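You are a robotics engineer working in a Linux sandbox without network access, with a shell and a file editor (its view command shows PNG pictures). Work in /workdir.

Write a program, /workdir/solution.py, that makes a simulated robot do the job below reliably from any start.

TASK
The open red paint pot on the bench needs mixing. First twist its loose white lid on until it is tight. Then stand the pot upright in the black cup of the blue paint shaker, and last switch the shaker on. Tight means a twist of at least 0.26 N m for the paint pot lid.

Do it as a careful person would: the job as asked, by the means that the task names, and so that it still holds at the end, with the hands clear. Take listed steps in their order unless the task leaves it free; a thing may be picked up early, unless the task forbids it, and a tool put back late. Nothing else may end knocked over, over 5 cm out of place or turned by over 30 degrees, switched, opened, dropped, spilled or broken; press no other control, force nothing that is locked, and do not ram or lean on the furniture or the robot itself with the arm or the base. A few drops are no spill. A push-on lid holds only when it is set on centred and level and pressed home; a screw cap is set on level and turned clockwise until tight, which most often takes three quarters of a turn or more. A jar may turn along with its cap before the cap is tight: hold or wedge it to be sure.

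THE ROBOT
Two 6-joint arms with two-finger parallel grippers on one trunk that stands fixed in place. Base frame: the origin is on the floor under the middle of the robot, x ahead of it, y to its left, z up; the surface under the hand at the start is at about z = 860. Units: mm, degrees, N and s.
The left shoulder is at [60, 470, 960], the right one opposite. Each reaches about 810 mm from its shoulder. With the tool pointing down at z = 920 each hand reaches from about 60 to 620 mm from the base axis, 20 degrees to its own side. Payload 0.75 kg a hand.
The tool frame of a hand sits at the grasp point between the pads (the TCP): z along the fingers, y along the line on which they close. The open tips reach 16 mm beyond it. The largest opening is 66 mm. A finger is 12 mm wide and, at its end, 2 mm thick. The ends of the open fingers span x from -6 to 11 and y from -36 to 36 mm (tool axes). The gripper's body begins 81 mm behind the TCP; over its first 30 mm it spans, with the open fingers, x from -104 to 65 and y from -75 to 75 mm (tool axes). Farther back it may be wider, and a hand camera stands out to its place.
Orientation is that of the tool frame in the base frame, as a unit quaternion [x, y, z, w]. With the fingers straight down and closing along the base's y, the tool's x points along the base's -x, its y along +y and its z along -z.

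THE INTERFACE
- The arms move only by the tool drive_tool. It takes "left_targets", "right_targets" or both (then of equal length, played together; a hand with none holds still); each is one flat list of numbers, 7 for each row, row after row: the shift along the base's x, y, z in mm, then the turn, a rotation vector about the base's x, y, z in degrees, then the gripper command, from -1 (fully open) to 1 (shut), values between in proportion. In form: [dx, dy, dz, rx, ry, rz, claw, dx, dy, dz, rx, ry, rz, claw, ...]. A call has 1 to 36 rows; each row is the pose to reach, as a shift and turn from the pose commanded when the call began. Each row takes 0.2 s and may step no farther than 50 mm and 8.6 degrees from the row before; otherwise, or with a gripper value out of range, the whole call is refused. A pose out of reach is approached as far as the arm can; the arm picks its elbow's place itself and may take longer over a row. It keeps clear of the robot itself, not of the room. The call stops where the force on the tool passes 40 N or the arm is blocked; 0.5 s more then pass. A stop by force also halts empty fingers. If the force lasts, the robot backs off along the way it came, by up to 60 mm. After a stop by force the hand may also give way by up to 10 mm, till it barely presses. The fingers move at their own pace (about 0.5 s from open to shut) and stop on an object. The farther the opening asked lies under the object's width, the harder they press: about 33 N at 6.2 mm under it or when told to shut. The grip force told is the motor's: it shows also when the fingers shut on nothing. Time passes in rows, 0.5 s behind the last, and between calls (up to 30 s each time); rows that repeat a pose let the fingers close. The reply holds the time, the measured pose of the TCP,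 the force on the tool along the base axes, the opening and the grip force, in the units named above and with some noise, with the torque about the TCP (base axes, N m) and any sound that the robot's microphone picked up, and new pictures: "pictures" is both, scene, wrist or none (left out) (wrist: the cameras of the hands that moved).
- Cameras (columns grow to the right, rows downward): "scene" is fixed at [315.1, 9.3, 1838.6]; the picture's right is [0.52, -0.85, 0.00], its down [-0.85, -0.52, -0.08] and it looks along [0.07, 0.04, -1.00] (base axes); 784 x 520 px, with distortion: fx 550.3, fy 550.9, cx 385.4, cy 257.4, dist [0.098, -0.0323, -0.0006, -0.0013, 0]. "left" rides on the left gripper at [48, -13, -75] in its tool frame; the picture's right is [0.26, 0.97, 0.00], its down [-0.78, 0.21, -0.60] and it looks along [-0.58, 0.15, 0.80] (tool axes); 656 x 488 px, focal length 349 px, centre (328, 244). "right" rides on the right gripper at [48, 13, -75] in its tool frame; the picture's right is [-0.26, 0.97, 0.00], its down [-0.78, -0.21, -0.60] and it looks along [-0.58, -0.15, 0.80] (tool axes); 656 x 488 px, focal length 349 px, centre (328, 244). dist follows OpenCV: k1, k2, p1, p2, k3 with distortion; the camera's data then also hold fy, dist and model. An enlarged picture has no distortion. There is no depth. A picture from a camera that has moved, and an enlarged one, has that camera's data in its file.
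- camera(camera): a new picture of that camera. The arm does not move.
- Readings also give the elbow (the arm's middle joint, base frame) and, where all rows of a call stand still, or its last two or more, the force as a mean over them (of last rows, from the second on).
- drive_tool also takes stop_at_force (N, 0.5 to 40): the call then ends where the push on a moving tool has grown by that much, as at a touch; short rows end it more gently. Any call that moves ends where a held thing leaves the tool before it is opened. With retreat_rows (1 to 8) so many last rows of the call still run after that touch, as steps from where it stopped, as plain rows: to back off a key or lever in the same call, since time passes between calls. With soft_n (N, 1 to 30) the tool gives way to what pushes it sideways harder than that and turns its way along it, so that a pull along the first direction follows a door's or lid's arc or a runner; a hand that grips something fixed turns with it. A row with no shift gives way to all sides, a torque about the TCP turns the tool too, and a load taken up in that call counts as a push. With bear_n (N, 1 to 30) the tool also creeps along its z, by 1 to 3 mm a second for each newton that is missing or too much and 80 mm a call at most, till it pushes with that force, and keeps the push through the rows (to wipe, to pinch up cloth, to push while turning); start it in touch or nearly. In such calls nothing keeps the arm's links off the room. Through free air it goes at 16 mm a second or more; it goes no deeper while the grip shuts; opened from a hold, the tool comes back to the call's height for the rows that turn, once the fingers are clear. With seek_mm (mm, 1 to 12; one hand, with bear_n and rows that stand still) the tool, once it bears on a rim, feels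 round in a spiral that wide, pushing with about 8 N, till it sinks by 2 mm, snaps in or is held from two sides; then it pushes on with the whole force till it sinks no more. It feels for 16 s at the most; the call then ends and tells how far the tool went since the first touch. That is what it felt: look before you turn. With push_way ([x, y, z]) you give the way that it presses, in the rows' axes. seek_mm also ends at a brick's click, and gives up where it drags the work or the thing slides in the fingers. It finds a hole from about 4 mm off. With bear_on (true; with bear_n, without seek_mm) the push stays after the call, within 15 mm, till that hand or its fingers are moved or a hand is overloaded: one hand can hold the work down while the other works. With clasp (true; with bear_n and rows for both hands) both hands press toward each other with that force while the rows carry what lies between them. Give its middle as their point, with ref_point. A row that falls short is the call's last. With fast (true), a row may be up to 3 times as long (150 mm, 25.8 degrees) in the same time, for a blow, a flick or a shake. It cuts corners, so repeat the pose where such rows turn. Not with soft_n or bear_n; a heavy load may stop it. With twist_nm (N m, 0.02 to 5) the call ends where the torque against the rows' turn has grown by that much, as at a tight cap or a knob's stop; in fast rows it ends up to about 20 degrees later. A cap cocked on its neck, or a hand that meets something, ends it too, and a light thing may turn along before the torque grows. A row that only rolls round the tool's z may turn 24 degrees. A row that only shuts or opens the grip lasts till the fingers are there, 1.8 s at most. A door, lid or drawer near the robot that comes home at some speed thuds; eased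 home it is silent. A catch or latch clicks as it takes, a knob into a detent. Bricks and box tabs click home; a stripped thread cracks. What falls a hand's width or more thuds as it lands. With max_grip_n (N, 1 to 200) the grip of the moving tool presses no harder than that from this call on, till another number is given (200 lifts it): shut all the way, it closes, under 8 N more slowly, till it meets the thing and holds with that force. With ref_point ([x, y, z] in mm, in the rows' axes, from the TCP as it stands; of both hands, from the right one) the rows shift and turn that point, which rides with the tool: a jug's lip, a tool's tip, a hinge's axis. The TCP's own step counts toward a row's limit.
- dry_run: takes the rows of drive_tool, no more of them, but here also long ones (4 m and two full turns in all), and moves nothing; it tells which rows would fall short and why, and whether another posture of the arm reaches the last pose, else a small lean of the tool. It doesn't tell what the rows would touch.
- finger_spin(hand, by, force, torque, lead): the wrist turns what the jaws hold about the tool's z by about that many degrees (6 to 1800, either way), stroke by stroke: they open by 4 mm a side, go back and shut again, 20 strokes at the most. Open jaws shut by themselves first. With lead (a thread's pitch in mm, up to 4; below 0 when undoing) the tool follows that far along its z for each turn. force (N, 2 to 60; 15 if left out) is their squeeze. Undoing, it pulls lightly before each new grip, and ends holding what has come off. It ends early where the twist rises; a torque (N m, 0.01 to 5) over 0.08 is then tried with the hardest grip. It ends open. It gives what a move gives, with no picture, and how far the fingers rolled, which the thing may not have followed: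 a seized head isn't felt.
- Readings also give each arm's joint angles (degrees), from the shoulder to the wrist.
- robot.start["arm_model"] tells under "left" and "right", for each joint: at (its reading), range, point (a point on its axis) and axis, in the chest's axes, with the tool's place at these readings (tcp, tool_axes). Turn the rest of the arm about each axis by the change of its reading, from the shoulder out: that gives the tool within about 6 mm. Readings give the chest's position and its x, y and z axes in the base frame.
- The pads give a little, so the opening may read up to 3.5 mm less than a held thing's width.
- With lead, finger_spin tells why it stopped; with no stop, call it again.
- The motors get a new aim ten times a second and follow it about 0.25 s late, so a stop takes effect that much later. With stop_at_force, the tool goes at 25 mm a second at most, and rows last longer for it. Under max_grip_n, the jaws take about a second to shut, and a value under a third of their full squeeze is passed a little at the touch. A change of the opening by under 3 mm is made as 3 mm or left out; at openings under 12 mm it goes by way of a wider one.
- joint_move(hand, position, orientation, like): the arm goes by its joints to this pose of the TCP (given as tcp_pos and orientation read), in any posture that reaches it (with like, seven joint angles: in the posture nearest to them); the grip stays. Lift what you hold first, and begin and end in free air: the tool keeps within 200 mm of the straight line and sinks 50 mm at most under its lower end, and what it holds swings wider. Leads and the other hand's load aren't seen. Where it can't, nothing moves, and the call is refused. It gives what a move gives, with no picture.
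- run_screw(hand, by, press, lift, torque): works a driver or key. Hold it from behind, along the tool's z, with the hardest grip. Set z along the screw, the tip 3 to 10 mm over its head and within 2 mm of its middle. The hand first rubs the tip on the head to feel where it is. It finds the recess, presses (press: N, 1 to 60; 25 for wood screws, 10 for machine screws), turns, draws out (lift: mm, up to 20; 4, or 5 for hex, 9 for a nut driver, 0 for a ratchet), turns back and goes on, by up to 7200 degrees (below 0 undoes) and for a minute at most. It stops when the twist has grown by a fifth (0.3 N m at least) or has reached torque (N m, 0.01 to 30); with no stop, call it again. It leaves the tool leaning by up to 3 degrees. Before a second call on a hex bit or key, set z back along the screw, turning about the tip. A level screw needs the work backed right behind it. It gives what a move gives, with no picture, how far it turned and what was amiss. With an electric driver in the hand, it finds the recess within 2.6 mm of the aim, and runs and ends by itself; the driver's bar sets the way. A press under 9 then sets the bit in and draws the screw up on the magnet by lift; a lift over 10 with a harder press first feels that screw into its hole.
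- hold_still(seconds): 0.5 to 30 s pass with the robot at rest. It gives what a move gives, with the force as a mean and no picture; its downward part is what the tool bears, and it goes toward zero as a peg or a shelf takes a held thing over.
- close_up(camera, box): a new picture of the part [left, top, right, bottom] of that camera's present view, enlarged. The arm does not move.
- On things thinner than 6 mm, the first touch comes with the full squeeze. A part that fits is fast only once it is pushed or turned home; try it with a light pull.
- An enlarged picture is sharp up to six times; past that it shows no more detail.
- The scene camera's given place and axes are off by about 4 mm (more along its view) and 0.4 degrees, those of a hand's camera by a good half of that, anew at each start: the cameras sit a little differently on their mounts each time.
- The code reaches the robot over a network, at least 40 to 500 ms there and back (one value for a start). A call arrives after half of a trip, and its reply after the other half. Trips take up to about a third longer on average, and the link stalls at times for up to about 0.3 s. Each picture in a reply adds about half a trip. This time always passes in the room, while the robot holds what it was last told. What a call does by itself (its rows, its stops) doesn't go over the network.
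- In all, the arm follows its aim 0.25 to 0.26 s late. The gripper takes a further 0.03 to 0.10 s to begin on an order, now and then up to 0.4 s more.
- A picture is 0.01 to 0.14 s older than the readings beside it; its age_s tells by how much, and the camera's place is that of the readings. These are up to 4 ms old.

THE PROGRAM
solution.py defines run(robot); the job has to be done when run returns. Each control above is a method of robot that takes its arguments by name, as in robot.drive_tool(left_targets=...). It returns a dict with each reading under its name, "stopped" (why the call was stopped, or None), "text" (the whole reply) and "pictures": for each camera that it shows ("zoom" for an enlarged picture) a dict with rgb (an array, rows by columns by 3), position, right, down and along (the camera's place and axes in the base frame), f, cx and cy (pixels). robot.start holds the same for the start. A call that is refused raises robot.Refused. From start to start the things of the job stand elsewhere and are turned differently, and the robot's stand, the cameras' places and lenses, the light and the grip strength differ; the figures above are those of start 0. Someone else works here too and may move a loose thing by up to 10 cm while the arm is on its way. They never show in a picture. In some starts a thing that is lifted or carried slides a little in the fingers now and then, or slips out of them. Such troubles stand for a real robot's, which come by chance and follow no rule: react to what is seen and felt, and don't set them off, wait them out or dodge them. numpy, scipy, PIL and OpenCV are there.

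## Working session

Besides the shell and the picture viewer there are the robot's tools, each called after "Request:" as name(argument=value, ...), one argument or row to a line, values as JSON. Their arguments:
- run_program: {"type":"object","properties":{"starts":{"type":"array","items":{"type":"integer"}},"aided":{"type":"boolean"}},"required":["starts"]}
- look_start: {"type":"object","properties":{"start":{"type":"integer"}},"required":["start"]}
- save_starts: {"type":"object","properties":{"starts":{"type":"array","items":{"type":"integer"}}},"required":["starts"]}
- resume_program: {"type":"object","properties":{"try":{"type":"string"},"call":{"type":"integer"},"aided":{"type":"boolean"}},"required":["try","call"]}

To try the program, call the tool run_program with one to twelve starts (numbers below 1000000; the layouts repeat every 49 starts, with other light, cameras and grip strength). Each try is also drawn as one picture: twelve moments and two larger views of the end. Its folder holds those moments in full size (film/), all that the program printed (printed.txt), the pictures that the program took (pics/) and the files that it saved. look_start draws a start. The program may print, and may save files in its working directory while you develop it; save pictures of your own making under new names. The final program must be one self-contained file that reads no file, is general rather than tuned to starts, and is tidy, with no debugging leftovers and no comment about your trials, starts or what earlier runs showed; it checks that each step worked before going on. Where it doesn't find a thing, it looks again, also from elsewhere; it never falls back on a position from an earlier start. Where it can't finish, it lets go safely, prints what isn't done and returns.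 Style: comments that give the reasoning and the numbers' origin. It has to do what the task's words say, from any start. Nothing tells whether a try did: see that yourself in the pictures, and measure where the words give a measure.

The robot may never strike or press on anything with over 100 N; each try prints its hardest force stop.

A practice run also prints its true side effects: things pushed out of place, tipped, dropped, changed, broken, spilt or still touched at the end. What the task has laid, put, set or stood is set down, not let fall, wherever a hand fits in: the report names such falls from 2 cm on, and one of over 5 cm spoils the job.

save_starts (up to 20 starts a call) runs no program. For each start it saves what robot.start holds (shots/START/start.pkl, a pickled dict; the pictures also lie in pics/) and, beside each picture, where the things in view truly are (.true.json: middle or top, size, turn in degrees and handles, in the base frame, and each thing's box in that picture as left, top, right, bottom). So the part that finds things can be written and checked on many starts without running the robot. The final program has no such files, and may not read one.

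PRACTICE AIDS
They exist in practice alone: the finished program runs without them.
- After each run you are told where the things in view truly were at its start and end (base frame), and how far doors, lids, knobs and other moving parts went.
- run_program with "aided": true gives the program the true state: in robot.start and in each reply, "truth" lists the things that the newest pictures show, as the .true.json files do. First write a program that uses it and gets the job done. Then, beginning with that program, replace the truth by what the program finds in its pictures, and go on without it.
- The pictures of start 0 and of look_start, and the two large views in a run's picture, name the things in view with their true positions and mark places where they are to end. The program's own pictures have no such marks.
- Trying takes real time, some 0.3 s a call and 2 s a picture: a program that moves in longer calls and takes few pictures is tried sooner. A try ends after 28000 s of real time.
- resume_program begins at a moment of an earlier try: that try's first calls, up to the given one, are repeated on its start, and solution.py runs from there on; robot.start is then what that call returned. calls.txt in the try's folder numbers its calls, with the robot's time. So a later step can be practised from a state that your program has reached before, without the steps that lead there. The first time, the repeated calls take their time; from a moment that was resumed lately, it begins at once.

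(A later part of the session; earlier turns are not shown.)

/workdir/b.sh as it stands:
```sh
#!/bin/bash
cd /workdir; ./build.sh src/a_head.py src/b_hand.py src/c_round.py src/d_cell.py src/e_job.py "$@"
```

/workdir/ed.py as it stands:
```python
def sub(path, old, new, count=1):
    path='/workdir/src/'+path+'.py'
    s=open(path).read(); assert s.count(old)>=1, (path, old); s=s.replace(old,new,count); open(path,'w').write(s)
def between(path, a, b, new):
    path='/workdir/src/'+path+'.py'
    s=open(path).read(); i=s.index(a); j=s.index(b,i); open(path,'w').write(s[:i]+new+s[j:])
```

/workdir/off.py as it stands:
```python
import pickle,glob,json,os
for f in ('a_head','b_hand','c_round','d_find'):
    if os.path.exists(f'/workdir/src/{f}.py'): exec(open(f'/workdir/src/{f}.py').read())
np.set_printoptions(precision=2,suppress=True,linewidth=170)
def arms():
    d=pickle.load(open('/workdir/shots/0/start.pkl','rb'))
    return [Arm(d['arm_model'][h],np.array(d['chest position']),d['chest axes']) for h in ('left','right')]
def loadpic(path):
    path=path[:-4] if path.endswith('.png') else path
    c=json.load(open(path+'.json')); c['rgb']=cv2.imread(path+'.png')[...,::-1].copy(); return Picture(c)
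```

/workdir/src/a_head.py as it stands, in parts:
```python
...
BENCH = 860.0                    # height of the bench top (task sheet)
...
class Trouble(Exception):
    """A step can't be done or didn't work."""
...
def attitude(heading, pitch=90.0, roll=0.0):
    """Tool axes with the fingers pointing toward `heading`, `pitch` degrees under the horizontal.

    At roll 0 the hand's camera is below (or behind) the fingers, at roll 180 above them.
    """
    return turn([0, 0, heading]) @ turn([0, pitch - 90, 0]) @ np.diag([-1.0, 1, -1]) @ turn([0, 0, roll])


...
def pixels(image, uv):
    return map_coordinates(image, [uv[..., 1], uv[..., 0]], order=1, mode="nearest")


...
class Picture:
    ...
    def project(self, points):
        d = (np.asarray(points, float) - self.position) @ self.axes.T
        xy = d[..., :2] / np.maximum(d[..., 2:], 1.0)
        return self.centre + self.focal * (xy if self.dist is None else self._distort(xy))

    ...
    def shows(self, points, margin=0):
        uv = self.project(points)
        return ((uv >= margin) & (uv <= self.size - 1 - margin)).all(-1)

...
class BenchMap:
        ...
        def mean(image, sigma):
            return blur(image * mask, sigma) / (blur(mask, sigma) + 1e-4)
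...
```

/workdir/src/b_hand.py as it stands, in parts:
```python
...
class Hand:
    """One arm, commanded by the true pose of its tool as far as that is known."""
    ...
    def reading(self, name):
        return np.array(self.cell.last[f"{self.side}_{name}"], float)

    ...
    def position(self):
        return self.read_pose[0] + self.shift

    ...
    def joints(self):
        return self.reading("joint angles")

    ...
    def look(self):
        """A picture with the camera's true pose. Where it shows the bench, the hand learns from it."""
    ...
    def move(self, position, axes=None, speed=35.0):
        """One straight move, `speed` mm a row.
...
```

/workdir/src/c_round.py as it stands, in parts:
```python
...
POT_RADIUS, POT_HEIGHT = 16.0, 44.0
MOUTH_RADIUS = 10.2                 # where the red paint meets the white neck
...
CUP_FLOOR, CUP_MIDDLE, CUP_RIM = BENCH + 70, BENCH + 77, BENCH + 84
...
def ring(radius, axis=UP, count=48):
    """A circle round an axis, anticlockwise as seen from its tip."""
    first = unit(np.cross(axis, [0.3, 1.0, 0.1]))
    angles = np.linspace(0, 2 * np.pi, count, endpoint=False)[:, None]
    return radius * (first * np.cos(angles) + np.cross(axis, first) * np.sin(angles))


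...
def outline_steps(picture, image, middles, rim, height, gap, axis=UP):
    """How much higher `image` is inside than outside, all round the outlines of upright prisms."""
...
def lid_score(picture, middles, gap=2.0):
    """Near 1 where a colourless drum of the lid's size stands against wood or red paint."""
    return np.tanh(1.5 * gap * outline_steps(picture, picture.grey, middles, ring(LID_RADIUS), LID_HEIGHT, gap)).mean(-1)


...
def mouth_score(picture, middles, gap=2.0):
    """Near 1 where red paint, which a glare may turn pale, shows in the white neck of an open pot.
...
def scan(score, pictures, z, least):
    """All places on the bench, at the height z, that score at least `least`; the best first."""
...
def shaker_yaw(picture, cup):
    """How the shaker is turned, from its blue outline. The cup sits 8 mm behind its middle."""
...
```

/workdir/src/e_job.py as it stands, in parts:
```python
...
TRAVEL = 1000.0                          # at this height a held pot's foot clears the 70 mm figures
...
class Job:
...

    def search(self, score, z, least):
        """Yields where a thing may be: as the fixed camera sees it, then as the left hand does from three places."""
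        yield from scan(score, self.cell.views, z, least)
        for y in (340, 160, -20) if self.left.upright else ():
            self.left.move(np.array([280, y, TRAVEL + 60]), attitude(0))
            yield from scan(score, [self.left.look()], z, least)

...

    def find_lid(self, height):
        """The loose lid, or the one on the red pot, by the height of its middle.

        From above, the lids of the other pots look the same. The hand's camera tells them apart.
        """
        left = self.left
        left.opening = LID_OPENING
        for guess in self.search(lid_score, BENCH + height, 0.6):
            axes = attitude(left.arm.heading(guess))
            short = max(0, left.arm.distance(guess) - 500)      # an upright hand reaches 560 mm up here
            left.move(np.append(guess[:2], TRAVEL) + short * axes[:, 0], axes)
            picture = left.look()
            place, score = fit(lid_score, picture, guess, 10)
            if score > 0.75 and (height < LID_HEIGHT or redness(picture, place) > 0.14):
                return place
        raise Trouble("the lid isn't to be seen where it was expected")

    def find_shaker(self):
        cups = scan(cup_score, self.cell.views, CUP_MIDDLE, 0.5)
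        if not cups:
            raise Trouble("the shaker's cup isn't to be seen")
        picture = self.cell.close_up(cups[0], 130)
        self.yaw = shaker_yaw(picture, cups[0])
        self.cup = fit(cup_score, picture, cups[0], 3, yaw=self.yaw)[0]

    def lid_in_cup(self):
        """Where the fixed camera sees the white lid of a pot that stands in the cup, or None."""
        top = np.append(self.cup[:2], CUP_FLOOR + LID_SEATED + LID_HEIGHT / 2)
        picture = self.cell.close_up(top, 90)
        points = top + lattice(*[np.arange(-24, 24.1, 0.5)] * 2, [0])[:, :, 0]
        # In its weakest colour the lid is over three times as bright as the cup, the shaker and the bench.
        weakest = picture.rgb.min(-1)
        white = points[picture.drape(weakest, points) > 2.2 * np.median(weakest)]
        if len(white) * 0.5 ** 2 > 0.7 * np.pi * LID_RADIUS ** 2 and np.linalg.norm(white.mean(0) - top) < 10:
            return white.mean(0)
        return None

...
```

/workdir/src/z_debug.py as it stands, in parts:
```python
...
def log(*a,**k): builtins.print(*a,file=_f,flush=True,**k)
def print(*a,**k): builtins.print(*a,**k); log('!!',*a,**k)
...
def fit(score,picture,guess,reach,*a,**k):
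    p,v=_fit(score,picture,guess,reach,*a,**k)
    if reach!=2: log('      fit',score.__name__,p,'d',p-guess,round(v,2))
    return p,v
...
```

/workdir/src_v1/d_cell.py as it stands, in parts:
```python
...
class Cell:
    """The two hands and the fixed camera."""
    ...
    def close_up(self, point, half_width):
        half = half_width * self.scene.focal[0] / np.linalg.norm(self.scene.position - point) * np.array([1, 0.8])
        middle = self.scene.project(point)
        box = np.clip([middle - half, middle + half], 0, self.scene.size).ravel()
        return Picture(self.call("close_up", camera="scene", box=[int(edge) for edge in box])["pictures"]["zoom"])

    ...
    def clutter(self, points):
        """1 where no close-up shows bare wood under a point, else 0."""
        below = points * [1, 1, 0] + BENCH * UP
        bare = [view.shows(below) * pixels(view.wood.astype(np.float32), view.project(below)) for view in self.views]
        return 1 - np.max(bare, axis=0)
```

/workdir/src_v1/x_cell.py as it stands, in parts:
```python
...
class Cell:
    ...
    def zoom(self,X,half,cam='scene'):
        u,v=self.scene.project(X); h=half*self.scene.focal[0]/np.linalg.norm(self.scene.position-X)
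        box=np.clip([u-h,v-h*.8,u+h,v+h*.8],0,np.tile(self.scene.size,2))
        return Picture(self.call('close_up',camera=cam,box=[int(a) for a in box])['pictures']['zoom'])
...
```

```bash
cd /workdir && python3 - <<'E'
from ed import *
between('c_round','def mouth_score','def cup_score','''def mouth_score(picture, middles, gap=2.0):
    """Near 1 where red paint, which a glare may turn pale, shows in the neck of an open pot."""
    return np.tanh(2 * gap * outline_steps(picture, picture.red, middles, ring(MOUTH_RADIUS), 0, gap)).mean(-1)


''')
E
cat > t10.py <<'E'
from off import *
def m(p,x):
    v=pixels(p.light,p.project(x+np.vstack([ring(r) for r in (2.5,5,7.5)])))
    return '%.2f/%.2f'%(mouth_score(p,x),np.median(np.abs(v-np.median(v))))
for s in range(0,49,3):
    d=f'shots/{s}'
    p=loadpic(glob.glob(d+'/pics/*left.png')[0])
    c=scan(mouth_score,[p],BENCH+POT_HEIGHT,0.7)
    print(s,[(int(x[0]),m(p,x)) for x in c])
for d in glob.glob('runs/038_start3[2-9]'):
    V=[loadpic(f) for f in sorted(glob.glob(d+'/pics/*zoom.png'))[:6]]
    c=scan(mouth_score,V,BENCH+POT_HEIGHT,0.7)
    print(d,[m(v,p) for p in c for v in V if v.shows(p,25)])
E
python3 t10.py
```

```text
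0 [(309, '1.00/0.07'), (521, '0.86/0.54'), (522, '0.85/0.97'), (522, '0.78/0.44')]
3 [(417, '1.00/0.01'), (606, '0.90/0.21'), (605, '0.84/0.47'), (607, '0.80/0.18')]
6 [(314, '0.99/0.01'), (524, '0.94/0.22'), (522, '0.89/0.32'), (521, '0.87/0.54')]
9 [(307, '0.99/0.00'), (558, '0.97/0.46'), (557, '0.91/0.73'), (557, '0.87/0.56')]
12 [(333, '1.00/0.01'), (548, '0.89/0.32'), (541, '0.88/0.88'), (546, '0.86/0.33')]
15 [(499, '1.00/0.01'), (461, '0.94/0.08'), (555, '0.84/0.98'), (556, '0.79/0.41'), (557, '0.75/0.44')]
18 [(554, '0.90/0.84'), (551, '0.82/0.26'), (552, '0.78/0.25'), (552, '0.76/0.43')]
21 [(512, '1.00/0.01'), (554, '0.87/0.81'), (554, '0.86/0.35'), (554, '0.75/0.28')]
24 [(311, '1.00/0.06'), (553, '0.88/0.58'), (553, '0.81/0.20'), (555, '0.77/0.14')]
27 [(369, '1.00/0.01'), (577, '0.91/0.76'), (576, '0.89/0.28'), (576, '0.78/0.29')]
30 [(384, '1.00/0.01'), (551, '0.92/0.47'), (548, '0.86/0.19'), (546, '0.79/0.14')]
33 [(554, '0.94/0.24'), (554, '0.91/0.59'), (554, '0.87/0.21'), (554, '0.87/0.41')]
36 [(547, '0.90/0.74'), (550, '0.88/0.33'), (548, '0.85/0.29')]
39 [(323, '1.00/0.01'), (550, '0.92/0.47'), (553, '0.91/0.74'), (551, '0.87/0.49')]
42 [(330, '0.99/0.02'), (558, '0.89/0.58'), (563, '0.84/0.19'), (565, '0.83/0.19'), (559, '0.72/0.30')]
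45 [(331, '1.00/0.01'), (570, '0.90/0.55'), (569, '0.84/0.17')]
48 [(328, '1.00/0.00'), (551, '0.86/0.96'), (554, '0.79/0.37'), (555, '0.78/0.37')]
runs/038_start37 ['1.00/0.01', '1.00/0.02']
runs/038_start38 ['1.00/0.01', '1.00/0.01', '1.00/0.01']
runs/038_start32 ['1.00/0.01', '1.00/0.01']
runs/038_start36 ['1.00/0.03']
runs/038_start34 ['0.80/0.05', '0.80/0.05']
runs/038_start35 ['1.00/0.04', '1.00/0.03']
runs/038_start39 ['1.00/0.01', '1.00/0.01']
```

```bash
cd /workdir && python3 - <<'E'
from ed import *
between('c_round','def mouth_score','def cup_score','''def mouth_score(picture, middles, gap=2.0):
    """Near 1 where red paint, which a glare may turn pale, shows in the neck of an open pot."""
    edge = np.tanh(2 * gap * outline_steps(picture, picture.red, middles, ring(MOUTH_RADIUS), 0, gap)).mean(-1)
    # Paint is even to 7 %; the red letters of a display are not.
    disc = np.vstack([ring(radius, count=12) for radius in (2.5, 5, 7.5)])
    light = pixels(picture.light, picture.project(np.asarray(middles)[..., None, :] + disc))
    spread = np.median(np.abs(light - np.median(light, -1, keepdims=True)), -1)
    return edge - 4 * np.maximum(spread - 0.07, 0)


''')
E
python3 t10.py
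```

```text
0 [(309, '0.99/0.07')]
3 [(417, '1.00/0.01'), (608, '0.76/0.10')]
6 [(314, '0.99/0.01')]
9 [(307, '0.99/0.00')]
12 [(333, '1.00/0.01')]
15 [(499, '1.00/0.01'), (461, '0.95/0.08')]
18 []
21 [(512, '1.00/0.01')]
24 [(311, '1.00/0.06')]
27 [(369, '1.00/0.01')]
30 [(384, '1.00/0.01'), (548, '0.82/0.07'), (547, '0.77/0.10')]
33 [(556, '0.71/0.16')]
36 []
39 [(323, '1.00/0.01')]
42 [(330, '0.99/0.02'), (564, '0.77/0.13')]
45 [(331, '1.00/0.01')]
48 [(328, '1.00/0.00')]
runs/038_start37 ['1.00/0.01', '1.00/0.02']
runs/038_start38 ['1.00/0.01', '1.00/0.01', '1.00/0.01']
runs/038_start32 ['1.00/0.01', '1.00/0.01']
runs/038_start36 ['1.00/0.03']
runs/038_start34 ['0.80/0.05', '0.80/0.05']
runs/038_start35 ['1.00/0.04', '1.00/0.03']
runs/038_start39 ['1.00/0.01', '1.00/0.01']
```

```bash
cd /workdir && python3 - <<'E'
from ed import *
sub('e_job','yield from scan(score, [self.left.look()], z, least)','yield from scan(score, [self.left.look()], z, least + 0.15)      # a slanted view has more look-alikes')
E
cat > t9.py <<'E'
from off import *
import resource,re,time
exec(open('src/d_cell.py').read())
class C: clutter=Cell.clutter
for d in sorted(glob.glob('runs/03[78]_*')):
    c=C(); c.views=V=[loadpic(f) for f in sorted(glob.glob(d+'/pics/*zoom.png'))[:6]]
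    P=scan(lid_score,V,BENCH+6.5,0.6)
    print(d[9:],' '.join('(%d,%d) %.2f c%.2f'%(*p[:2],max(lid_score(v,p) for v in V if v.shows(p,25)),c.clutter(p+ring(32)).mean()) for p in P))
E
python3 t9.py
```

```text
start12 (454,145) 0.98 c0.08 (341,-62) 0.97 c0.00
start13 (496,205) 0.97 c0.00 (412,53) 0.93 c0.00
start14 (352,-69) 0.97 c0.00 (444,195) 0.95 c0.00 (418,24) 0.69 c0.00
start2 (450,195) 0.98 c0.00 (363,-65) 0.98 c0.00 (428,28) 0.61 c0.00
start20 (354,-38) 0.98 c0.00 (441,202) 0.96 c0.00
start22 (444,156) 0.95 c0.00 (351,6) 0.94 c0.00
start23 (362,-94) 0.97 c0.00 (453,151) 0.95 c0.00 (430,0) 0.70 c0.00
start4 (454,153) 0.97 c0.00 (326,-58) 0.96 c0.00 (392,35) 0.69 c0.01
start24 (462,142) 0.96 c0.00 (379,-24) 0.95 c0.00
start26 (445,157) 0.97 c0.00 (348,-100) 0.96 c0.00
start28 (412,24) 0.97 c0.00 (503,196) 0.96 c0.00 (479,117) 0.65 c0.00
start29 (320,40) 0.96 c0.00 (455,246) 0.94 c0.00
start30 (355,47) 0.98 c0.00 (447,200) 0.98 c0.00
start32 (358,-179) 0.98 c0.00 (454,199) 0.97 c0.00
start34 (355,37) 0.97 c0.00 (452,192) 0.96 c0.00 (352,-126) 0.61 c0.10
start35 (444,205) 0.96 c0.00 (354,-38) 0.93 c0.00
start36 (308,-18) 0.97 c0.00 (444,197) 0.97 c0.00
start37 (401,39) 0.98 c0.00 (446,245) 0.94 c0.00
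start38 (449,203) 0.96 c0.00 (326,-10) 0.96 c0.00 (393,82) 0.74 c0.00
start39 (452,145) 0.97 c0.00 (360,-119) 0.95 c0.00 (427,-26) 0.62 c0.00
```

```bash
cd /workdir && python3 - <<'E'
from ed import *
between('e_job','    def search','    def find_lid','''    def search(self, score, z, least, order=list):
        """Yields where a thing may be: as the fixed camera sees it, then as the left hand does from three places."""
        yield from order(scan(score, self.cell.views, z, least))
        for y in (340, 160, -20) if self.left.upright else ():
            self.left.move(np.array([280, y, TRAVEL + 60]), attitude(0))
            yield from order(scan(score, [self.left.look()], z, least + 0.15))      # more look-alikes from here

    def open_pot(self):
        return next(self.search(mouth_score, BENCH + POT_HEIGHT, 0.75), None)

''')
sub('e_job','''        for guess in self.search(lid_score, BENCH + height, 0.6):
''','''        for guess in self.search(lid_score, BENCH + height, 0.6, lambda found: sorted(found, key=left.arm.distance)):
            if self.cell.clutter(guess + ring(32)).mean() > 0.6:      # no bare wood round it: part of a machine
                continue
''')
between('e_job','    def find_shaker','    def lid_in_cup','''    def find_shaker(self):
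        cup = next(self.search(cup_score, CUP_MIDDLE, 0.5), None)
        if cup is None:
            raise Trouble("the shaker's cup isn't to be seen")
        picture = self.cell.close_up(cup, 130)
        self.yaw = shaker_yaw(picture, cup)
        self.cup = fit(cup_score, picture, cup, 3, yaw=self.yaw)[0]

''')
sub('e_job','''raise Trouble("the lid isn't to be seen where it was expected")''','''raise Trouble("the lid isn't to be seen")''')
E
cat >> src/z_debug.py <<'E'
_drive=Hand.drive
def drive(self,steps,**k):
    try: _drive(self,steps,**k)
    finally:
        if self.opening in(0,34) and self.width<36 and self.position[2]<935 and self.position[0]>480 and _job[0].stood: log('      sw',self.position,'F',self.reading('contact_force'),'w',self.width,'elbow %.0f'%self.joints[3])
Hand.drive=drive
E
./b.sh src/z_debug.py
```

```text
(no output)
```

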